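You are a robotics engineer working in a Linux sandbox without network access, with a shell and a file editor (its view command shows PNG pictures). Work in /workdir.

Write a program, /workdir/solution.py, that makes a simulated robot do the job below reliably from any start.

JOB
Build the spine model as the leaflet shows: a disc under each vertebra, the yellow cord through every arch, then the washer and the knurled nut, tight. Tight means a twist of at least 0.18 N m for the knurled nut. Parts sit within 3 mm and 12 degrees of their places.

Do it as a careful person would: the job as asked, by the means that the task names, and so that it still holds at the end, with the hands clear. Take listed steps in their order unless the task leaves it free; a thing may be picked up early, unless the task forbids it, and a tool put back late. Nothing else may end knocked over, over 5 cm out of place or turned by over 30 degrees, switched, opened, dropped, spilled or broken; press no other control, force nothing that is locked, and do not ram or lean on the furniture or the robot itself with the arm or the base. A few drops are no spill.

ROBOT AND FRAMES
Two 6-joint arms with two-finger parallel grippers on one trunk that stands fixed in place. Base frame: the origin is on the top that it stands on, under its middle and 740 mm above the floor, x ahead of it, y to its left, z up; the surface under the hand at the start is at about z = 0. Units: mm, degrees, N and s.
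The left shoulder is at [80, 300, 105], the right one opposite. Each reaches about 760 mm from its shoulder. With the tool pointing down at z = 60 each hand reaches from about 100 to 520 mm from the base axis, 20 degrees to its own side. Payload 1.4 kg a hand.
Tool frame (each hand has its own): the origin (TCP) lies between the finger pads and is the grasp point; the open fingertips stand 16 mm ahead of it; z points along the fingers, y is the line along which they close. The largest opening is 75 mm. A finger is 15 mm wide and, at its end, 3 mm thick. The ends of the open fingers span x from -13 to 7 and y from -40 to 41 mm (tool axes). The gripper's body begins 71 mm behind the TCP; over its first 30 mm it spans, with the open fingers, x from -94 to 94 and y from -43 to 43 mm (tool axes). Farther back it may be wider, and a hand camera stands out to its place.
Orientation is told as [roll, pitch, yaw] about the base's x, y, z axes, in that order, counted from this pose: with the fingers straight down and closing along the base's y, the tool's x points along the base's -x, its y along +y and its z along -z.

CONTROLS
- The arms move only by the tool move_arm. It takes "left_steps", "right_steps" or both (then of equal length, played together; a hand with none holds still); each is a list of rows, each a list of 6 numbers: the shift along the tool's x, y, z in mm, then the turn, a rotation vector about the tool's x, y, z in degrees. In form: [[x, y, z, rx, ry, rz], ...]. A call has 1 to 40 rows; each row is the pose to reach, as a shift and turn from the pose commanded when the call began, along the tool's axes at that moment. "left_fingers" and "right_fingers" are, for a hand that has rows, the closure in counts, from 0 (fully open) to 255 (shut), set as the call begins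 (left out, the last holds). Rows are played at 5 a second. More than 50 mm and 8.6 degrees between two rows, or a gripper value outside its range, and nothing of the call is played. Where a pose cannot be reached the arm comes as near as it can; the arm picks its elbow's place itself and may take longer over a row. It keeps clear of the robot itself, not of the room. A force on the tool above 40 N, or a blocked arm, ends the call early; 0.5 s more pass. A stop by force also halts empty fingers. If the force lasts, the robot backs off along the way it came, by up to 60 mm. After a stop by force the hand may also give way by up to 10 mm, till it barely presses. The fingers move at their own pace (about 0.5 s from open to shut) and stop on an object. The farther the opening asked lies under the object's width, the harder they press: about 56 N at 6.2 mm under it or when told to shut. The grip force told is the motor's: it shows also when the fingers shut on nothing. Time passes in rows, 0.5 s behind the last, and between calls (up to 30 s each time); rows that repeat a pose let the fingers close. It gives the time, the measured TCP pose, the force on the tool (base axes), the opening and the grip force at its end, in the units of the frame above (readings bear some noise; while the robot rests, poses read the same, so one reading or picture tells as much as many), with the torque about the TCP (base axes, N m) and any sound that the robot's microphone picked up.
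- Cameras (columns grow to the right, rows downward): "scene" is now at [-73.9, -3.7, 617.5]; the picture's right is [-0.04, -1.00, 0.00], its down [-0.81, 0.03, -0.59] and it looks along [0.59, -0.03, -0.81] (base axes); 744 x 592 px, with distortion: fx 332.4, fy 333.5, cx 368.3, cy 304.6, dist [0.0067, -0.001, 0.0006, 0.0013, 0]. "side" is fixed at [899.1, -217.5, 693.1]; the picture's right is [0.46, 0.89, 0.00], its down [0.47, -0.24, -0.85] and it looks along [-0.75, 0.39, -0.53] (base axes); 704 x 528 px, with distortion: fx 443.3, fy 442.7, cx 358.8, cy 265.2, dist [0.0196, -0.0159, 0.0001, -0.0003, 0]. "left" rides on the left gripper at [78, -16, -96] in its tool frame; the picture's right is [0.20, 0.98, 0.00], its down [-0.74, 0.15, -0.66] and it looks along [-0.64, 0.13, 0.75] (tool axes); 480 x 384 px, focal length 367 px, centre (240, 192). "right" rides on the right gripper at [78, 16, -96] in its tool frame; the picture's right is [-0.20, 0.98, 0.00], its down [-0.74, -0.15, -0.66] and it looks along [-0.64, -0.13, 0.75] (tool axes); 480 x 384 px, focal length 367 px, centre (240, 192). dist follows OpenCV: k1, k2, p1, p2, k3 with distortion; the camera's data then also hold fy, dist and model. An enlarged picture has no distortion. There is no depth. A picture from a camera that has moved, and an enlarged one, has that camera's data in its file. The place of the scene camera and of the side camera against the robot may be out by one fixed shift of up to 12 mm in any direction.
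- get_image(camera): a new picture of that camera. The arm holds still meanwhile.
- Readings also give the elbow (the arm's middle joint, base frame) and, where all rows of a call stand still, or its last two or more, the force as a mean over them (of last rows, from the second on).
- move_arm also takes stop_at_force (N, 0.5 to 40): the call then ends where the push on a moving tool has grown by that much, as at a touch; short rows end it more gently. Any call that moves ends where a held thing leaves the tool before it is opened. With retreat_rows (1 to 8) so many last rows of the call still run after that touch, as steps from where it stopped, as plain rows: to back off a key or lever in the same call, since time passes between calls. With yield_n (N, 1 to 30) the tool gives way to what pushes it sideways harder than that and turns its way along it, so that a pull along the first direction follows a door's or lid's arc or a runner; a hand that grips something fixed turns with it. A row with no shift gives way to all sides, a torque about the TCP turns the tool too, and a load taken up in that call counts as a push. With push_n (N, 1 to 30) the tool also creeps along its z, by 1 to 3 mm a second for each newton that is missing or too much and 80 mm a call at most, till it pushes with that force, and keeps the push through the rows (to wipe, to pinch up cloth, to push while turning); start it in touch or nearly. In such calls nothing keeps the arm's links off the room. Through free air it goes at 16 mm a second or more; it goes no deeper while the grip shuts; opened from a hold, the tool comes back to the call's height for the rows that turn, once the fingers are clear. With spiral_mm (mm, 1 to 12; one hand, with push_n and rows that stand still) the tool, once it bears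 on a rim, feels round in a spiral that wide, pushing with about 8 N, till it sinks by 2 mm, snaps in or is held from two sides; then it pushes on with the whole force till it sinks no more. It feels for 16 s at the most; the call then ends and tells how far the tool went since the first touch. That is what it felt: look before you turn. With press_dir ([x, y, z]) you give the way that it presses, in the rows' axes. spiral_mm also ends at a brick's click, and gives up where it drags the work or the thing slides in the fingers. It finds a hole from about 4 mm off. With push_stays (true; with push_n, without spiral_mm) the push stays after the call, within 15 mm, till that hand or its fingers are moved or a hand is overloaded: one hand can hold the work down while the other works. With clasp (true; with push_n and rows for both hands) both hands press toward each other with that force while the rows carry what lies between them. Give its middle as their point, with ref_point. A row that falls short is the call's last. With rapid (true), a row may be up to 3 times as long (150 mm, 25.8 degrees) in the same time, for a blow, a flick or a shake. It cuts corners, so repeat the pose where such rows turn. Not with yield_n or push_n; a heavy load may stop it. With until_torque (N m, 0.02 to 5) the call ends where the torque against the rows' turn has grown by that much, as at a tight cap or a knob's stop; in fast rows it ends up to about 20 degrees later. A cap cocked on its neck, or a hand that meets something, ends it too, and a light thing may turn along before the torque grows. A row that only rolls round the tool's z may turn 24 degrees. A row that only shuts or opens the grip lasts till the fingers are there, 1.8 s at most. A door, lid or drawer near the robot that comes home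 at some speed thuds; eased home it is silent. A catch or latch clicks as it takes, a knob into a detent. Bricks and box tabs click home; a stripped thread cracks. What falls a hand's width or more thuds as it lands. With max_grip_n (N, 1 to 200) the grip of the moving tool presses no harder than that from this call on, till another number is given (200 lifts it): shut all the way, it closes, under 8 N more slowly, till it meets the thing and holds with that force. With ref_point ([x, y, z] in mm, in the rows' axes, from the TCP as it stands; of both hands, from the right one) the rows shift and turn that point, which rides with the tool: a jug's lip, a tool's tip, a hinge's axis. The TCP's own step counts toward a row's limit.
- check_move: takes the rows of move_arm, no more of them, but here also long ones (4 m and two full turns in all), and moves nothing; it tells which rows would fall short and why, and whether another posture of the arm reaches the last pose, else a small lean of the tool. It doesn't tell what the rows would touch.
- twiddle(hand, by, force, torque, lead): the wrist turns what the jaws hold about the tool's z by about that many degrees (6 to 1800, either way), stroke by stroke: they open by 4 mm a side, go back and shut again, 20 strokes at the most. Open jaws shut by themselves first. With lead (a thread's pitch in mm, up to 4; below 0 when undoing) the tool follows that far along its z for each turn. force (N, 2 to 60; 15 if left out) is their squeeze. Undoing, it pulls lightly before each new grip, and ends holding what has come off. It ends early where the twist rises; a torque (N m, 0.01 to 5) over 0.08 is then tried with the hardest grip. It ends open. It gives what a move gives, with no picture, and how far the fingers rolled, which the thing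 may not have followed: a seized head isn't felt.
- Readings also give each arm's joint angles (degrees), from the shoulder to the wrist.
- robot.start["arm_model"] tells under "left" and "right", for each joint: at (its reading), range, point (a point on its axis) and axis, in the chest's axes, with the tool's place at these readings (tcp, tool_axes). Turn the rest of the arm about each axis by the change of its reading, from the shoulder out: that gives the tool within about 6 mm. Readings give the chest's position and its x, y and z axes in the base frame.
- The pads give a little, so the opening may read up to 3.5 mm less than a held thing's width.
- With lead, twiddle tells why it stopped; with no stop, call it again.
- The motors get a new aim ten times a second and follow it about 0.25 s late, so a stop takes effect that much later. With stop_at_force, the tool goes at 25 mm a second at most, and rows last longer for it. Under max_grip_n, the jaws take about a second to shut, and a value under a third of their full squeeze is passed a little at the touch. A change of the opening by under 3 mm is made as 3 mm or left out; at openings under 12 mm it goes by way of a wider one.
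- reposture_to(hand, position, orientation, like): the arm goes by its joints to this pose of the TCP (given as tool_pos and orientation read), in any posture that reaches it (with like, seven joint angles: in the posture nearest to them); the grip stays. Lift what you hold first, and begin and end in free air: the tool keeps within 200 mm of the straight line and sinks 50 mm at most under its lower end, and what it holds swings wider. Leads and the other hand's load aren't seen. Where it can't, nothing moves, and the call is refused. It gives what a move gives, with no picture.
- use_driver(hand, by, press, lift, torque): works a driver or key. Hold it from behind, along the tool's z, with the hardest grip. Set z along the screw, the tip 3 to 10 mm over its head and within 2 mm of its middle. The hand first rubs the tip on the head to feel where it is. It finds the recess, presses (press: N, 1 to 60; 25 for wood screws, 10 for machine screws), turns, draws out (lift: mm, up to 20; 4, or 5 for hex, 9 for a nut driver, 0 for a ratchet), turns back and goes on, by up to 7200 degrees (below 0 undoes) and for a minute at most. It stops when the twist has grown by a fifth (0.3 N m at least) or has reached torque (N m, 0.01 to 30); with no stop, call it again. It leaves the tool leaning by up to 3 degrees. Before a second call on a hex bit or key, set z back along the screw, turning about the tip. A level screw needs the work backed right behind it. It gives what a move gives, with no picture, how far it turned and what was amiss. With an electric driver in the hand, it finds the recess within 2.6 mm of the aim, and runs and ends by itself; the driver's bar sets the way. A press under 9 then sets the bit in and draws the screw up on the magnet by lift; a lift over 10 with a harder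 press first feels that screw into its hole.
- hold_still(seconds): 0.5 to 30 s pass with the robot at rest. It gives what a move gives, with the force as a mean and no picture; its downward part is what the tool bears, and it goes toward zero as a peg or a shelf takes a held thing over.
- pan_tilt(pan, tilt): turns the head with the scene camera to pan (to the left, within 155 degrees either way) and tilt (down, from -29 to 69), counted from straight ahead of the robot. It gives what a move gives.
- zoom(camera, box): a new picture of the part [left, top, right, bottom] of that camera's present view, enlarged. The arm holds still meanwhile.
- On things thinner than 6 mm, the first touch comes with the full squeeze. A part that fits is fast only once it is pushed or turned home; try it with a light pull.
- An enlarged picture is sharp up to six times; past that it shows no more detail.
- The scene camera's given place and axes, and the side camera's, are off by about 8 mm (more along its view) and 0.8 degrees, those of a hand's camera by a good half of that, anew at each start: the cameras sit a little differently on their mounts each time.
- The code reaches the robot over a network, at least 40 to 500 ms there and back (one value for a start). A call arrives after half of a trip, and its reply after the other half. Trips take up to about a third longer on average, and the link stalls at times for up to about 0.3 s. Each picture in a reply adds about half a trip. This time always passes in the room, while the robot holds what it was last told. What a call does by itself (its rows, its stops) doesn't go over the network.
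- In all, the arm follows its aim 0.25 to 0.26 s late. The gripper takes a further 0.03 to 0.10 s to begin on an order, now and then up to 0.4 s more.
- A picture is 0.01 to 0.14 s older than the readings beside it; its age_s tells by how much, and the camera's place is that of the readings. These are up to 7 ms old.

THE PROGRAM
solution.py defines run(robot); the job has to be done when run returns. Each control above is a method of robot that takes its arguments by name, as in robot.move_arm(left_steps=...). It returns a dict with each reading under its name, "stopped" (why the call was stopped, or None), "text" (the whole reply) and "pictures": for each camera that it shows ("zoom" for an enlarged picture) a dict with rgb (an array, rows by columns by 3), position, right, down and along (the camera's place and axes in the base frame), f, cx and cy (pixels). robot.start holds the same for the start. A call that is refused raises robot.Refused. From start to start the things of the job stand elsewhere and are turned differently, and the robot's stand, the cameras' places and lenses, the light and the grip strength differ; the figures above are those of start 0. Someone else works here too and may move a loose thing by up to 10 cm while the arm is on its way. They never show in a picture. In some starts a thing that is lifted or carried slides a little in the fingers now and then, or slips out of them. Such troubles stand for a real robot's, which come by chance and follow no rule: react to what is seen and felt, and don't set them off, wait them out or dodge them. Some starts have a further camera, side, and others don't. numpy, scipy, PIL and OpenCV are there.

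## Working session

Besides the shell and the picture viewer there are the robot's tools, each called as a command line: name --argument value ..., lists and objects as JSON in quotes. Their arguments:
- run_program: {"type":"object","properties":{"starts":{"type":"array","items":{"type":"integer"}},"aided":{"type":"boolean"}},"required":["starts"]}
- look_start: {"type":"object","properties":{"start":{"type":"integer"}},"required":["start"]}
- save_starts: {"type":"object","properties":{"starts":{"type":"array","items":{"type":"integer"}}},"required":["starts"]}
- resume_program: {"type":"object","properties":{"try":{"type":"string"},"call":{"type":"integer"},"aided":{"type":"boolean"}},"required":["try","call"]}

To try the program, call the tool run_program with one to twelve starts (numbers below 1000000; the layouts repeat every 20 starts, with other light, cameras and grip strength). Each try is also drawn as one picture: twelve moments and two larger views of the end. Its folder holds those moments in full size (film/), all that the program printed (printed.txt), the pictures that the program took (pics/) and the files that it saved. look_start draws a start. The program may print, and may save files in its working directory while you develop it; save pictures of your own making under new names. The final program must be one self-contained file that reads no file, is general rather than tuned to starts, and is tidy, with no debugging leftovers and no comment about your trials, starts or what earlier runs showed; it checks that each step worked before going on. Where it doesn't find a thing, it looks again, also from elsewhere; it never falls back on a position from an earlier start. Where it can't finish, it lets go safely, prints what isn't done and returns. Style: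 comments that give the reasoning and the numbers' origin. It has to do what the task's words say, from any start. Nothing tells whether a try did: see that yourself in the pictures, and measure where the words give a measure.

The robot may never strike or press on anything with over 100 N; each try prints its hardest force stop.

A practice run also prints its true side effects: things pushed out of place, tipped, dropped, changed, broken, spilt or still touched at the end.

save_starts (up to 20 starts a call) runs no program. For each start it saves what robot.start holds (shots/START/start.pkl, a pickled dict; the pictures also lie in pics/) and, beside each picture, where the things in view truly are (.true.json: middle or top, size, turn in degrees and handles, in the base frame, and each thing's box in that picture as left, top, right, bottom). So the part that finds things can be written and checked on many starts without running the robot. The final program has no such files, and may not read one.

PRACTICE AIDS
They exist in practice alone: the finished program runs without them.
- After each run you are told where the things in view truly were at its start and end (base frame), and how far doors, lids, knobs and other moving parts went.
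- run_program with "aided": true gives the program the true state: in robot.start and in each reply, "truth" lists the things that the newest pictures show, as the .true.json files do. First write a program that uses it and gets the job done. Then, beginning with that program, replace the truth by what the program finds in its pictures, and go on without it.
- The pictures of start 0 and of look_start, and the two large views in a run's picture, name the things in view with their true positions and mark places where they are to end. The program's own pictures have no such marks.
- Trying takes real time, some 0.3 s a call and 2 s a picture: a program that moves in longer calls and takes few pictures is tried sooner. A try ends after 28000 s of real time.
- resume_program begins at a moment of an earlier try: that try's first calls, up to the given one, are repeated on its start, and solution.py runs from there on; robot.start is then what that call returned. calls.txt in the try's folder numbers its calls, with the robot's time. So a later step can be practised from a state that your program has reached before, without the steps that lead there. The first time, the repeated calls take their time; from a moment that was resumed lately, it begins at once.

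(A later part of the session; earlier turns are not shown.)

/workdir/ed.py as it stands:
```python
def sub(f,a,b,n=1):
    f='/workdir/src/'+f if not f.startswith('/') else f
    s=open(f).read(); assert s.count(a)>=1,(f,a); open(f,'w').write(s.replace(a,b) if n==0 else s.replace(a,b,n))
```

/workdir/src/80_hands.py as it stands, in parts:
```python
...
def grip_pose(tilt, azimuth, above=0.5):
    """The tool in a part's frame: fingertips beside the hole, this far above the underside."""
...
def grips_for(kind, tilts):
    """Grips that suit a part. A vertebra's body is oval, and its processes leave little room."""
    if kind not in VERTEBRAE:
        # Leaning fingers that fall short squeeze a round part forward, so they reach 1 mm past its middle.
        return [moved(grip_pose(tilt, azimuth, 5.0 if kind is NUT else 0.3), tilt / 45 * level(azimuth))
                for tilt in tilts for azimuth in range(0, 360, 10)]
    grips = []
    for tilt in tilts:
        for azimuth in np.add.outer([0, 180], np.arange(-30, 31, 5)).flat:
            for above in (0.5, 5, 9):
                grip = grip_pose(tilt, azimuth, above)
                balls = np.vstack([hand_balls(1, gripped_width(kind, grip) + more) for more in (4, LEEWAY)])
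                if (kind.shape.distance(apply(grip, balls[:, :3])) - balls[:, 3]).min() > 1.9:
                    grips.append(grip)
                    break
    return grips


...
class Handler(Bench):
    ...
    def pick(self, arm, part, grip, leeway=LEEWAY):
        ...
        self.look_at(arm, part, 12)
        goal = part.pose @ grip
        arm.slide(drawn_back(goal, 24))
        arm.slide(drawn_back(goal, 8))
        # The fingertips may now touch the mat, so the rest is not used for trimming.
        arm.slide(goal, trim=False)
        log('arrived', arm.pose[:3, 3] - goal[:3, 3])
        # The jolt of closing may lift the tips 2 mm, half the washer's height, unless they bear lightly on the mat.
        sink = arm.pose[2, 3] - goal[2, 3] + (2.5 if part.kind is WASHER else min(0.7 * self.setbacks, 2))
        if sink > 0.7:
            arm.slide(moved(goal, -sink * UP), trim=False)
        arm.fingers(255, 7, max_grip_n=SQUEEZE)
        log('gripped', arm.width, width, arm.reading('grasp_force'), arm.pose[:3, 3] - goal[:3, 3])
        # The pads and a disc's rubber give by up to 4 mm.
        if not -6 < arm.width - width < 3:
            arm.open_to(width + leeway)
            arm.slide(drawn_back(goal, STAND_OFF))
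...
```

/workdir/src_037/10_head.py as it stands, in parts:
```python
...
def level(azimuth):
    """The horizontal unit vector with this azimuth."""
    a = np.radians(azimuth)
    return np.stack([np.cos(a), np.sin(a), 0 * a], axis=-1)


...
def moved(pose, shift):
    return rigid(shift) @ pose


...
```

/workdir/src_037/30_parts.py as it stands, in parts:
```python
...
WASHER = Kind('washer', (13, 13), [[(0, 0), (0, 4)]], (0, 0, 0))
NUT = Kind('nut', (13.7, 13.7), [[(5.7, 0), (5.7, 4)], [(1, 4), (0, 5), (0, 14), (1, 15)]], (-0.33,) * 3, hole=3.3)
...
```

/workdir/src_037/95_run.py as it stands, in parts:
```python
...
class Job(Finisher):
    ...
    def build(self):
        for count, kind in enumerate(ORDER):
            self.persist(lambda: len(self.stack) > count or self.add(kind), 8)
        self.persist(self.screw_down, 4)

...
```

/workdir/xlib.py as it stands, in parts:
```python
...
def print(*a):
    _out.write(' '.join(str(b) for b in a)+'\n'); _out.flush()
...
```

```bash
cd /workdir && cat src/95_run.py src/92_nut.py
```

```text
# --------------------------------------------------------- the whole job

class Job(Finisher):
    """Takes the steps in order, and after a setback looks at everything anew and tries again."""

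    def persist(self, step, tries):
        holds = []
        for self.setbacks in range(tries):
            checkpoint(self)
            try:
                if holds:
                    self.recover(holds)
                return step()
            except Trouble as trouble:
                log('TROUBLE', trouble)
                if self.setbacks == tries - 1:
                    raise
                holds.append([arm for arm in self.arms if arm.load])

    def recover(self, holds):
        """Find out how things stand; holds lists the arms that had a load at each setback so far."""
        for arm in holds[-1]:
            if not self.holds(arm):
                if self.off_axis(arm) < 25:
                    self.settle(arm)
                arm.load = None
            elif sum(arm in then for then in holds) % 2:
                return self.go(self.other(arm), self.rest(self.other(arm)))
            else:
                # A hold that has failed twice is given up for a new one.
                self.set_aside(arm)
        self.review()

    def prepare(self):
        try:
            self.get_ready()
        except Trouble:
            self.get_ready()

    def build(self):
        for count, kind in enumerate(ORDER):
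            self.persist(lambda: len(self.stack) > count or self.add(kind), 8)
        self.persist(self.screw_down, 4)

    def withdraw(self):
        """Lay down what is still held, and take both hands clear."""
        for arm in sorted(self.arms, key=lambda arm: bool(arm.load)):
            for release in (self.set_aside, self.set_aside, self.let_go):
                with suppress(Trouble):
                    if arm.load:
                        release(arm)
            try:
                self.go(arm, self.rest(arm))
            except Trouble as trouble:
                print(f'Not done: the {arm.name} hand is not back at rest, as {trouble}.')


def run(robot):
    job = Job(robot)
    try:
        job.prepare()
        job.build()
    except Trouble as trouble:
        log('GAVE UP', trouble)
        missing = [kind.name for kind in ORDER[len(job.stack):]]
        print(f'Not done: {trouble}. Still to go on: {", ".join(missing) or "nothing"}; the nut is not tight.')
    if job.stand is not None:
        job.withdraw()


# ----------------------------------------------------------------- the nut

# The arms cannot stand a hand upright over the rod, so a leaning hand swings round it;
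# this lean leaves the joints the longest swing.
TURNING_TILT = 71.0
TURNING_WIDTH = 46.0
TIGHT = 0.18
NUT_TRAVEL = NUT_RESTS - SEAT - sum(kind.height for kind in ORDER[:-1])
STEADYING = 12.0        # so much on its base keeps the stand from turning up to twice TIGHT


class Finisher(Builder):
    """Runs the nut down and tightens it."""

    turned, twist = 0.0, 0.0        # degrees that the nut has been turned, and the most twist in the last stroke
    first_height = None             # where it was seen before any turn

    def at_nut(self, arm, azimuths):
        """Postures, and their room, with the fingers' lower edges on the nut's knurled rim."""
        rim = self.stack[-1].place + 6 * UP
        return arm.ik(np.array([hand_pose(rim, TURNING_TILT, azimuth) @ rigid((-FINGER_EDGE, 0, -6))
                                for azimuth in azimuths]))

    def swing(self, arm, but=()):
        """The azimuths of the longest free stroke, clockwise."""
        azimuths = bearing(self.stand[:3, 3] - arm.points[0]) + np.arange(80, -81, -4)
        postures, room = self.at_nut(arm, azimuths)
        gaps = clearance(arm, postures, self.things(arm, [ROD, CORD, *self.stack[-3:], *but]), TURNING_WIDTH)
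        runs, count = ndimage.label((room > 6) & (gaps > 6))
        return max((azimuths[runs == run + 1] for run in range(count)), key=len, default=azimuths[:0])

    def steadying_pose(self, arm):
        """Where this hand can bear on the base and be least in the way of the other's strokes."""
        other = self.other(arm)
        base = self.stand @ rigid((BASE_BEHIND, 0, BASE_TOP))
        spots = [apply(base @ rigid(turn=yaw * UP), [BASE_HALF - 16, across, 0])
                 for yaw in (0, 90, 180, 270) for across in (-35, -12, 12, 35)]
        poses = np.array([rigid(spot) @ grip_pose(tilt, bearing(spot - arm.points[0]) + swing, 0)
                          for spot in spots for tilt in (48, 38) for swing in (-45, -30, -15, 0, 15, 30, 45)])
        postures, room = arm.ik(poses)
        gaps = clearance(arm, postures, self.things(arm, [PEDESTAL, other]), 14)
        # Lifted by 12 mm, the fingertips' own gap to the base no longer hides that to the pedestal.
        gaps = np.minimum(gaps, clearance(arm, postures, [(PEDESTAL, moved(self.stand, -12 * UP))], 14))
        room = np.minimum(room, arm.ik(np.array([drawn_back(pose, STAND_OFF) for pose in poses]))[1])
        # To press, the hand is aimed some 80 mm into the table, and the robot's guard goes by that aim.
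        allowed = clearance(arm, arm.pressing(postures, STEADYING), [], 14, floor=-999) > 0
        usable = (room > 7) & (gaps > 7) & allowed
        if not usable.any():
            raise Trouble('no hand can steady the stand')
        strokes = self.at_nut(other, self.swing(other, [arm])[::2])[0]
        free = [np.clip(arms_apart(other, strokes, arm, posture), 0, 12).sum() for posture in postures[usable]]
        # After a setback it takes one of the next best.
        return poses[usable][np.argsort(-(free + gaps[usable]))[2 * self.setbacks % usable.sum()]]

    def steady(self, arm):
        """Hold the stand down; by its own weight alone it would turn along with the nut."""
        goal = self.steadying_pose(arm)
        arm.open_to(14)
        self.go(arm, arm.ik(drawn_back(goal, STAND_OFF))[0])
        arm.slide(moved(goal, 28 * UP))
        arm.slide(moved(goal, 11 * UP))
        before = self.felt(arm, 'force')
        arm.slide(moved(goal, -4 * UP), 20, trim=False)
        touching = arm.line(moved(goal, (arm.pose[2, 3] - goal[2, 3]) * UP))[-1:]
        arm.follow(np.vstack([touching, arm.pressing(touching, STEADYING)]), 25, trim=False)
        log('steady', arm.name, goal[:3, 3], goal[:3, 2], arm.pose[:3, 3] - goal[:3, 3], before, arm.reading('force'))
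        if self.felt(arm, 'force') - before < STEADYING / 3:
            raise Trouble('the hand does not bear on the base')

    def felt(self, arm, what):
        """The upright part of the force or torque; under a hard grip single readings chatter."""
        return np.mean([self.link.call('hold_still', seconds=0.5)[f'{arm.name}_{what}'][2] for _ in range(4)])

    def swing_to(self, arm, azimuth, speed=200, **options):
        now = azimuth + wrap(heading(arm.fk(arm.aim)) - azimuth)
        arm.follow(self.at_nut(arm, np.linspace(now, azimuth, 25))[0], speed, **options)

    def sight_nut(self, arm, azimuths):
        """Where the nut is, as this hand's camera sees it from the middle and the ends of its swing."""
        nut, places = self.stack[-1], []
        for azimuth in (azimuths[-1], azimuths.mean(), azimuths[0]):
            self.swing_to(arm, azimuth)
            seen = self.sight_stacked(self.eyes[arm].look(nut.place, 30), nut, (4, 8))
            show('nut', seen)
            log('nut', azimuth, seen.score, seen.part.place - nut.place, seen.part.place)
            places += [seen.part.place] * int(seen.score > 0.4)
        if not places:
            raise Trouble('the nut is not to be seen on the rod')
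        return np.r_[np.mean(places, axis=0)[:2], np.median(places, axis=0)[2]]

    def tighten(self, arm, azimuths, wanted, friction):
        """A stroke in ever smaller steps, until the twist is as wanted; gives the most that was felt."""
        azimuth, twists = azimuths[0], [0.0]
        while azimuth > azimuths[-1] and np.mean(twists[-2:]) <= wanted:
            # A seated nut's twist grows by 0.0055 N m a degree; a step makes up a third of what is missing.
            step = np.clip((wanted - max(self.twist, *twists[-2:])) / 0.0055 / 3, 5, 16)
            azimuth = max(azimuth - step, azimuths[-1])
            self.swing_to(arm, azimuth, 150, trim=False)
            twist = arm.reading('torque')[2] - friction
            twists.append(self.felt(arm, 'torque') - friction if max(twist, twists[-1]) > 0.07 else twist)
        log('tighten', friction, np.array(twists), arm.width, arm.reading('grasp_force'))
        return np.convolve(twists, [0.5, 0.5]).max()

    @staticmethod
    def grip_nut(arm, squeeze):
        arm.fingers(255, 2, max_grip_n=squeeze)
        if abs(arm.width - 2 * NUT.radius + 1.5) > 4:
            raise Trouble('the fingers did not close on the nut')

    def stroke(self, arm, azimuths, wanted):
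        """Take the nut anew and turn it on."""
        to_go = NUT_TRAVEL / PITCH * 360 - self.turned
        self.swing_to(arm, azimuths[0])
        if to_go > 0:
            # While the nut should run freely the grip is light, so that it slips if the nut seats early.
            self.grip_nut(arm, 12)
            self.swing_to(arm, azimuths[-1], trim=False)
        else:
            # Coming clockwise with open fingers shows what the joints' friction adds to the reading.
            azimuths = azimuths[2:]
            self.swing_to(arm, azimuths[0])
            friction = self.felt(arm, 'torque')
            self.grip_nut(arm, 200)
            self.twist = self.tighten(arm, azimuths, wanted, friction)
        turn = wrap(azimuths[0] - heading(arm.pose))
        log('stroke', to_go, turn, arm.width, self.twist)
        arm.open_to(TURNING_WIDTH)
        self.turned += turn
        self.stack[-1].pose = moved(self.stack[-1].pose, -np.clip(to_go, 0, turn) / 360 * PITCH * UP)

    def turn_nut(self, arm):
        nut, azimuths = self.stack[-1], self.swing(arm)
        log('swing', arm.name, azimuths[:1], azimuths[-1:])
        if len(azimuths) < 10:
            raise Trouble('there is no room to turn the nut')
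        middle = arm.fk(self.at_nut(arm, [azimuths.mean()])[0][0])
        arm.open_to(TURNING_WIDTH)
        arm.follow(find_way(arm, arm.ik(drawn_back(middle, 40))[0], self.things(arm)))
        arm.slide(middle)
        nut.pose = moved(nut.pose, self.sight_nut(arm, azimuths) - nut.place)
        self.first_height = self.first_height or nut.place[2]
        # The twist is read to about 0.05 N m, so the aim is well above what is asked; a weak grip settles for less.
        wanted, most = 1.7 * TIGHT, max(self.turned, NUT_TRAVEL / PITCH * 360) + 900
        self.twist = 0.0
        while self.twist <= wanted:
            if self.turned > most:
                raise Trouble('the nut does not get tight')
            self.stroke(arm, azimuths, wanted)
            if self.twist > TIGHT * 2 / 3:
                wanted = max(wanted - 0.025, 1.15 * TIGHT)
        if self.first_height - self.sight_nut(arm, azimuths)[2] < NUT_TRAVEL / 2:
            raise Trouble('the nut binds above the washer')

    def come_away(self, arm):
        """Draw back the turning hand, which has room for that in the middle of its swing, and then the other."""
        with suppress(Trouble):
            arm.open_to(TURNING_WIDTH)
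            if self.off_axis(arm) < 25:
                self.swing_to(arm, bearing(self.stand[:3, 3] - arm.points[0]))
        for hand in (arm, self.other(arm)):
            with suppress(Trouble):
                if self.off_axis(hand) < 90:
                    hand.slide(drawn_back(moved(hand.pose, 10 * UP), 30), trim=False)

    def screw_down(self):
        """One hand steadies the stand while the other turns the nut."""
        arm = max(self.arms, key=lambda arm: len(self.swing(arm, [self.other(arm)])))
        try:
            self.steady(self.other(arm))
            checkpoint(self)
            self.turn_nut(arm)
        finally:
            self.come_away(arm)
```

```bash
cd /workdir && cat x_wash.py x_full.py x_stack.py harness.py build.py && cat src/70_bench.py
```

```text
MINUTES = 45
def _get(self, kind):
    for _ in range(4):
        for arm in self.arms:
            if arm.load and arm.load[0] is self.next_up: return arm
            if arm.load: self.set_aside(arm)
        self.fetch(kind)
    raise Trouble('not within reach')
def _build(self):
    kind = WASHER
    def once():
        arm = _get(self, kind)
        held = arm.load[1]
        swing = heading(np.linalg.inv(held)) - heading(self.threading_grips(arm, kind)[0])
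        arm.load = arm.load[0], held @ rigid(turn=swing * UP)
        hover = self.on_rod(ROD_TOP + HOVER) @ np.linalg.inv(arm.load[1])
        high = arm.ik(hand_pose(hover[:3, 3] + 35 * UP, 55, heading(hover)))[0]
        self.go(arm, high); arm.slide(hover); log('CARRIED', arm.width)
        self.set_aside(arm)
    for count in range(9):
        try: self.persist(once, 3)
        except Trouble as t: log('LOST', t); break
Job.build = _build
MINUTES = 170
MINUTES = 50
_thread = Builder.thread
def _t(self, arm):
    if arm.load[0].kind is NUT:
        self.line_up(arm); checkpoint(self); raise _Stop('nut lined up')
    return _thread(self, arm)
Builder.thread = _t

# ---- dev harness
import pickle as _pickle, time as _time, traceback as _tb
np.set_printoptions(precision=2, suppress=True, linewidth=220)
_out = open('out.txt', 'w')
_state = {'n': _RESUME[0] if _RESUME else 0, 'clock': 0}
def log(*a):
    _out.write('[%d %.0fs] ' % (_state['n'], _state['clock']) + ' '.join('%.2f' % b if isinstance(b, (float, np.floating)) else str(b) for b in a) + '\n'); _out.flush()
_T0 = _time.time()
class _Stop(BaseException): pass
class _Proxy:
    def __init__(s, robot):
        s.robot = robot; s.start = robot.start; s.Refused = robot.Refused
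        s.file = open('replay.pkl', 'wb'); s.keep('start', {'first': _state['n']}, robot.start)
    def keep(s, name, kw, r):
        r = dict(r); r['wall'] = _time.time() - _T0
        r['pictures'] = {k: {**p, 'rgb': cv2.imencode('.jpg', p['rgb'], [cv2.IMWRITE_JPEG_QUALITY, 97, cv2.IMWRITE_JPEG_SAMPLING_FACTOR, cv2.IMWRITE_JPEG_SAMPLING_FACTOR_444])[1]} for k, p in (r.get('pictures') or {}).items()}
        _pickle.dump((name, kw, r), s.file); s.file.flush()
    def __getattr__(s, name):
        def f(**kw):
            if _time.time() - _T0 > 60 * globals().get('MINUTES', 40): raise _Stop('real time is up')
            try: r = getattr(s.robot, name)(**kw)
            except s.robot.Refused as e:
                s.keep(name, kw, {'refused': str(e)}); raise
            _state['n'] += 1; _state['clock'] = r.get('clock', _state['clock']); s.keep(name, kw, r); return r
        return f
def checkpoint(job):
    with open('states.pkl', 'ab') as f: _pickle.dump((_state['n'], _freeze(job)), f)
    log('checkpoint')
_run = run
def run(robot):
    t = _time.process_time()
    try:
        if _RESUME:
            import base64
            resume(_thaw(base64.b64decode(_RESUME[1]), _Proxy(robot)))
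        else: _run(_Proxy(robot))
    except Exception: log(_tb.format_exc()); print('CRASH')
    except _Stop as e: log('STOP', e); print('STOP', e)
    log('cpu', _time.process_time() - t, 'wall', _time.time() - _T0)
"""python3 build.py [dev|final] [experiment.py] [run:call]: join src/*.py into solution.py; lines with log( are dev only"""
import sys,glob,re,pickle,base64
s=''.join(open(f).read() for f in sorted(glob.glob('/workdir/src/*.py')))
if sys.argv[1]=='final':
    s=''.join(l for l in s.splitlines(True) if not re.match(r'\s*(log|show|checkpoint)\(',l))
    s=s.rstrip()+'\n'
else:
    res=None
    s+='\ndef resume(job): job.build(); job.withdraw()\n'
    for f in sys.argv[2:]:
        if ':' in f:
            run,call=f.split(':'); h=open(f'/workdir/runs/{run}/states.pkl','rb')
            while not res:
                n,blob=pickle.load(h)
                if n==int(call): res=(n,base64.b64encode(blob).decode())
        else: s+='\n'+open(f).read()
    s+=f'\n_RESUME = {res!r}\n'+open('/workdir/show.py').read()+open('/workdir/harness.py').read()
compile(s,'solution.py','exec'); open('/workdir/solution.py','w').write(s); print(len(s.splitlines()),'lines')


# --------------------------------------------------------------- the bench

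class Bench:
    """What is known of the table, and the looking and travelling that keeps it known."""

    def __init__(self, robot):
        self.link = Link(robot)
        self.arms = [Arm(self.link, name) for name in ('left', 'right')]
        self.scene = Camera(self.link, 'scene')
        self.eyes = {arm: Camera(self.link, arm.name, arm) for arm in self.arms}
        self.mat = self.leaflet = self.equipment = self.stand = None
        self.base = None                # the stand's base plate as the scene camera sees it
        self.loose, self.stack = [], []

    def other(self, arm):
        return self.arms[arm is self.arms[0]]

    def things(self, arm, but=()):
        """All that this arm has to keep clear of, but for some parts or shapes."""
        things = [(POST, np.eye(4)), (CLOTH, self.mat), (EQUIPMENT, self.equipment),
                  (LEAFLET, self.leaflet @ rigid(turn=(0, LEAFLET_LEAN, 0)))]
        things += [(shape, self.stand) for shape in (ROD, CORD, PEDESTAL) if shape not in but]
        things += [(part.kind.shape, part.pose) for part in self.loose + self.stack if part not in but]
        other = self.other(arm)
        return things if other in but else things + [other]

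    def screens(self, but=()):
        """Centres and radii of balls that stand for what may hide something from a camera."""
        balls = [(centres[0], radii) for centres, radii in (arm_balls(arm, arm.q[None]) for arm in self.arms)]
        things = [(shape, self.stand) for shape in (ROD, CORD, PEDESTAL) if shape not in but]
        things += [(part.kind.shape, part.pose) for part in self.loose + self.stack if part not in but]
        balls += [(apply(pose, shape.balls[:, :3]), shape.balls[:, 3]) for shape, pose in things]
        return np.vstack([centres for centres, _ in balls]), np.concatenate([radii for _, radii in balls])

    def rest(self, arm):
        """A posture swung outward and high, clear of the mat and of the scene camera's view of it."""
        azimuth = 55 * arm.side
        return arm.ik(hand_pose(arm.points[0] * [1, 1, 0] + 230 * level(azimuth) + 260 * UP, 45, azimuth))[0]

    def make_way(self, arm, postures, margin=10.0):
        """Send the other arm to rest if it is near these postures of this one."""
        other = self.other(arm)
        if arms_apart(arm, postures, other, other.q, load=arm.load).min() < margin:
            other.follow(find_way(other, self.rest(other), self.things(other)))

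    def go(self, arm, posture, margin=14.0):
        """Travel to a posture by a free way."""
        self.make_way(arm, posture[None])
        if np.abs(posture - arm.q).max() > 0.5:
            arm.follow(find_way(arm, posture, self.things(arm), margin), 120 if arm.load else 170)

    def vantages(self, arm, point, wishes, margin=20.0, but=()):
        """Those postures that are free and from which the hand's camera sees a point.

        A wish is (distance, tilt, azimuth, dip); dip is the angle by which the point is to
        appear under the fingertips.
        """
        eye = self.eyes[arm].local[:3, 3]
        poses = []
        for distance, tilt, azimuth, dip in wishes:
            ray = apply(rigid(turn=(0, dip, 0)), unit([FINGER_EDGE, 0, 16] - eye))
            poses.append(hand_pose(point, tilt, azimuth) @ rigid(-eye - distance * ray))
        postures, room = arm.ik(np.array(poses))
        postures = postures[room > 4]
        if len(postures):
            postures = postures[clearance(arm, postures, self.things(arm, but), load=arm.load) >= margin]
        return postures

    def get_ready(self):
        """Raise and swing out both arms, find everything on the table, and calibrate on it."""
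        for arm in self.arms:
            if self.stand is None and arm.pose[2, 3] < 150:
                arm.slide(hand_pose(arm.pose[:3, 3] + [-20, 0, 70], 25, 0))
            arm.follow(find_way(arm, self.rest(arm), [] if self.stand is None else self.things(arm)))
        plan = self.overview()
        self.find_surroundings(plan)
        fit, base = self.find_base(plan, 0)
        view = self.scene.look(base[:3, 3] + 200 * UP, 90)
        ways = [base @ rigid(turn=yaw * UP) @ rigid((-BASE_BEHIND, 0, -BASE_TOP / 2)) for yaw in (0, 90, 180, 270)]
        fits = [find_cord_tip(view, apply(stand, CORD_TIP), 10, 1.5)[1] for stand in ways]
        log('base', fit, base[:3, 3], 'cord', np.array(fits))
        if min(fit, max(fits)) < 0.25:
            raise Trouble('the stand is not to be seen')
        self.stand = ways[np.argmax(fits)]
        self.loose = []
        self.calibrate(self.survey(plan), view)
        self.find_surroundings(plan)
        self.base = self.find_base(plan, bearing(self.stand[:3, 0]))[1]

    def find_surroundings(self, plan):
        mat = rounded(MAT_HALF, 12), (-2, 1, 1)
        score, rough = find_plate(plan, (330, 10, MAT_TOP), *mat, range(-25, 26), 130, 0.4)
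        if score < 0.25:
            raise Trouble('the mat is not to be seen')
        self.mat = find_plate(plan, rough[:3, 3], *mat, bearing(rough[:3, 0]) + np.arange(-0.6, 0.7, 0.3), 4, 0.8)[1]
        behind = self.mat @ rigid((MAT_HALF[0] + 30, 0, -MAT_TOP))
        self.leaflet = find_leaflet(self.scene.look(apply(behind, [20, -160, 40]), 130), behind)
        self.equipment = find_equipment(plan, self.mat)
        log('mat', score, self.mat[:3, 3], bearing(self.mat[:3, 0]), apply(np.linalg.inv(self.mat), [self.leaflet[:3, 3], self.equipment[:3, 3]]).ravel())

    def find_base(self, plan, yaw):
        """Fit and pose of the stand's square base plate, turned by about this yaw."""
        plate = np.vstack([rounded([BASE_HALF] * 2, 20) + side * BASE_TOP / 2 * UP for side in (-1, 1)]), NUT.tone
        rough = find_plate(plan, apply(self.mat, BASE_TOP / 2 * UP), *plate, yaw + np.arange(-45, 45, 3), 200, 0.6)[1]
        return find_plate(plan, rough[:3, 3], *plate, bearing(rough[:3, 0]) + np.arange(-3, 3.1, 0.5), 5, 1.2)

    def move_stand(self, motion):
        self.stand = motion @ self.stand
        for part in self.stack:
            part.pose = motion @ part.pose

    def ground(self, points, margin=0.0):
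        """The height of table, mat or base plate under points; the margin widens the upper ones."""
        on_base = np.abs(apply(np.linalg.inv(self.stand), points) - [BASE_BEHIND, 0, 0])[..., :2].max(axis=-1)
        return MAT_TOP * (inside_mat(self.mat, points) > -margin) + BASE_TOP * (on_base < BASE_HALF + margin)

    def resting(self, sighting):
        """The sighted part at the height at which it can rest."""
        part, balls = sighting.part, sighting.kind.shape.balls
        above_lowest = part.top[2] - (apply(part.pose, balls[:, :3])[:, 2] - balls[:, 3]).min()
        for height in (MAT_TOP + BASE_TOP, MAT_TOP, 0):
            part = sighting.at_height(height + above_lowest)
            # A level part that overlaps an edge lies on top of it; a leaning one has its low side down below.
            if self.ground(part.place, part.kind.radius - 5 if part.slope < 5 else -25) >= height:
                return part

    def overview(self):
        """Six enlargements by the scene camera that cover all that the arms can reach ahead."""
        return Plan([self.scene.look([x, y, MAT_TOP], 150) for x in (250, 520) for y in (-240, 20, 280)])

    def survey(self, plan):
        """Look in a plan for the parts that are neither stacked nor known; gives the new sightings."""
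        found = {}
        for kind in VERTEBRAE + [DISC, NUT, WASHER]:
            placed = self.loose + self.stack + [arm.load[0] for arm in self.arms if arm.load]
            missing = ORDER.count(kind) - sum(part.kind is kind for part in placed)
            taken = np.array([part.place for part in self.loose] + [self.stand[:3, 3]])
            tops = candidates(plan, kind, self.mat, self.leaflet) if missing else []
            tops = [top for top in tops if np.linalg.norm((taken - top)[:, :2], axis=1).min() > 26 and top[0] > 130
                    and EQUIPMENT.distance(apply(np.linalg.inv(self.equipment), [top]))[0] > -5]
            sightings = []
            for top in tops[:missing + 3]:
                sighting = Sighting(plan.view_of(top), Part(kind, np.eye(4)).with_top(top), 8, 1.2, self.screens())
                if kind in VERTEBRAE:
                    find_yaw(sighting)
                if sighting.convinces(0.15):
                    find_attitude([sighting], sighting.score < 0.55 or inside_mat(self.mat, top) < 25)
                show(kind.name + ('+' if sighting.convinces() else '-'), sighting)
                # Edge-on, a flat part would fit any straight line.
                if sighting.convinces() and sighting.part.pose[:3, 2] @ sighting.patch.axes[2] < -0.3:
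                    sightings.append(sighting)
                if sum(sighting.score > 0.62 for sighting in sightings) == missing:
                    break
            for sighting in sorted(sightings, key=lambda s: -s.score)[:missing]:
                self.loose.append(self.resting(sighting))
                found[self.loose[-1]] = sighting
                log('found', kind.name, sighting.score, self.loose[-1].place, self.loose[-1].yaw, self.loose[-1].slope)
        return found

    def review(self):
        """Rest both arms, forget the parts that are no longer where they were, and seek them anew."""
        for arm in self.arms:
            self.go(arm, self.rest(arm))
        plan = self.overview()
        fit, base = self.find_base(plan, bearing(self.base[:3, 0]))
        motion = base @ np.linalg.inv(self.base)
        log('base', fit, (base - self.base)[:3, 3], turn_of(motion)[2])
        # The plate's place and turn repeat to within 1 mm and 1 degree.
        if fit > 0.4 and max(np.linalg.norm((base - self.base)[:3, 3]), abs(turn_of(motion)[2])) > 2.5:
            self.base = base
            self.move_stand(motion)
        for part in list(self.loose):
            sighting = Sighting(plan.view_of(part.top), part, 5, 1.2, self.screens([part]))
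            if sighting.shown > 0.7 and not sighting.convinces():
                show('gone ' + part.kind.name, sighting)
                self.loose.remove(part)
        self.survey(plan)

    def search(self, kind):
        """Seek a missing part, if need be with the hands' cameras, which see behind the stand and the arms."""
        self.review()
        behind = apply(np.linalg.inv(self.mat), self.stand[:3, 3]) * [0, 1, 0] + [120, 0, 0]
        for x, y in ((None, None), (0, 130), (-170, 60), (100, 250), (-100, 280)):
            for arm in self.arms:
                if any(part.kind is kind for part in self.loose):
                    return
                point = apply(self.mat, behind if x is None else [x, y * arm.side, 0])
                wishes = [(distance, tilt, bearing(point - arm.points[0]) - swing * arm.side, 15)
                          for swing in (25, 0) for distance in (280, 240) for tilt in (5, 20, 35)]
                for posture in self.vantages(arm, point, wishes, but=[self.other(arm)])[:1]:
                    self.go(arm, posture)
                    self.survey(Plan([self.eyes[arm].look()]))

    def calibrate(self, sightings, cord_view):
        """Look at the parts and the stand from many postures, and fit arms and cameras to that."""
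        fit = Calibration([self.scene, *self.eyes.values()])
        marks = {part: Landmark(part.top, (15, 15, 0.3 if inside_mat(self.mat, part.place) > 25 else 6))
                 for part in sightings}
        cord = Landmark(apply(self.stand, CORD_TIP), (15, 15, 1.0))
        for part, sighting in sightings.items():
            fit.sights.append((sighting.patch.view, fit.across(sighting.patch, sighting.shift), marks[part], 0))
        from_scene = list(fit.sights)

        def measure(view, screens, reach, scale):
            screens = apply(view.pose, screens[0]), screens[1]
            for part, mark in marks.items():
                if view.camera.arm and view.border(mark.place) > 8:
                    sighting = Sighting(view, part.with_top(mark.place), reach, scale, screens)
                    if sighting.shown > 0.75 and sighting.convinces():
                        fit.note(sighting.patch, sighting.sharpen(1.0, [UP]).shift, mark)
            if view.border(cord.place) > 8:
                patch, score, shift = find_cord_tip(view, cord.place, reach, scale * 1.5, screens)
                if score > 0.55:
                    fit.note(patch, shift, cord)

        views = [(cord_view, (np.zeros((0, 3)), np.zeros(0)))]
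        measure(*views[0], 10, 1.0)
        for arm in self.arms:
            for count, (point, wishes) in enumerate(self.calibration_looks(arm)):
                # Until a few looks are in, the hand may be 25 mm from where it is thought to be.
                margin = 35 if count < 3 else 22
                postures = self.vantages(arm, point, wishes, margin)
                if not len(postures):
                    log('no vantage', count)
                    continue
                self.go(arm, postures[0], margin)
                view = self.eyes[arm].look()
                if not any(tip[0].camera.arm is arm for tip in fit.fingertips):
                    self.measure_fingertips(arm, fit)
                centres, radii = arm_balls(arm, arm.q[None])
                views.append((view, (apply(np.linalg.inv(view.pose), centres[0]), radii)))
                measure(*views[-1], 45 if count < 2 else 20, 0.8)
                fit.solve()
                log('cal', count, arm.pose[:3, 3], len(fit.sights), fit.stray, arm.offset, self.eyes[arm].mount)
            self.go(arm, self.rest(arm))
        # With all roughly right, every picture is measured anew and finely, now the rod too.
        fit.sights = from_scene
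        for view, screens in views:
            measure(view, screens, 4, 2.0)
        fit.solve()
        near = self.stand[:3, 3] + cord.change * [1, 1, 0]
        cuts = [rod_patch(view, near, low, low + 50, 8, 2.5, (apply(view.pose, screens[0]), screens[1]))
                for view, screens in views[1:] for low in (SEAT + 10, ROD_TOP - 70)
                if view.border(near + np.outer([low, low + 50], UP)).min() > 10]
        rod = Landmark(near, (15, 15, 1.0))
        agreed = find_rod(cuts, near, 8) - near
        for patch, outline in cuts:
            expected = np.array([agreed @ patch.axes[0], 0])
            score, shift = patch.locate(outline + np.r_[expected, 0, 0, 0, 0], (1.6, 0))
            show('rod', patch, outline, expected + shift, score)
            if score > 0.5:
                fit.note(patch, expected + shift, rod, ways=1)
        fit.solve()
        log('cal', len(fit.sights), fit.stray, *[(a.offset, self.eyes[a].mount) for a in self.arms], self.scene.mount)
        log('rod', rod.place, 'cord', cord.place - rod.place, bearing(cord.place - rod.place))
        if fit.stray > 4 or min(sum(sight[0].camera.arm is arm for sight in fit.sights) for arm in self.arms) < 12:
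            raise Trouble('the arms could not be calibrated')
        self.stand = rigid([*rod.place[:2], MAT_TOP], bearing(cord.place - rod.place) * UP)
        for part, mark in marks.items():
            part.pose = part.with_top(mark.place).pose

    def calibration_looks(self, arm):
        """Points and wishes for looks that spread over the postures which the job needs."""
        foot = self.stand[:3, 3]
        ahead = bearing(foot - arm.points[0])
        near = apply(self.mat, [0, 140 * arm.side, 0])
        looks = [(foot + 100 * UP, 310, 30, ahead + swing * arm.side) for swing in (0, -25, 35)]
        looks += [(near, 260, tilt, azimuth * arm.side) for tilt, azimuth in ((5, 10), (0, -100), (30, -30), (42, -50))]
        looks += [(foot + 190 * UP, 215, 45, ahead + swing * arm.side) for swing in (-35, 0, 35)]
        return [(point, [(distance + more, tilt + lean, azimuth, dip) for dip in (0, 10, 18)
                         for more in (0, 30, -25) for lean in (0, 8)]) for point, distance, tilt, azimuth in looks]

    def measure_fingertips(self, arm, fit):
        """The fingertips, seen at two openings, tie the camera to the fingers."""
        for width in (22, 75):
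            arm.open_to(width)
            for side in (-1, 1):
                view = self.eyes[arm].look(apply(arm.pose, [4, side * width / 2, 10]), 22)
                patch, score, shift = find_fingertip(view, arm, side)
                if score > 0.4:
                    fit.note_fingertip(patch, shift)
        fit.solve()
```

```bash
cd /workdir && cat > /tmp/e.py <<'E'
from ed import sub
sub('80_hands.py','''        # Leaning fingers that fall short squeeze a round part forward, so they reach 1 mm past its middle.
        return [moved(grip_pose(tilt, azimuth, 5.0 if kind is NUT else 0.3), tilt / 45 * level(azimuth))
''','''        # Leaning fingers that fall short squeeze a round part forward, so they reach 1 mm past its middle.
        # Not so with the low washer: past its middle their rising edges would ride up over it.
        past = -1.5 if kind is WASHER else 1.0
        return [moved(grip_pose(tilt, azimuth, 5.0 if kind is NUT else 0.3), past * tilt / 45 * level(azimuth))
''')
sub('80_hands.py','(2.5 if part.kind is WASHER else min(0.7 * self.setbacks, 2))','(2 if part.kind is WASHER else min(0.7 * self.setbacks, 2))')
sub('95_run.py','''                if self.setbacks == tries - 1:
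                    raise
''','''                if self.setbacks == tries - 1:
                    raise
                print(f'Setback: {trouble}.')
''')
sub('95_run.py','''        job.build()
''','''        job.build()
        print(f'Done: all parts are on the rod, and the nut took a twist of {job.twist:.2f} N m.')
''')
E
python3 - < /tmp/e.py && python3 build.py dev x_wash.py
```

```text
2299 lines
```

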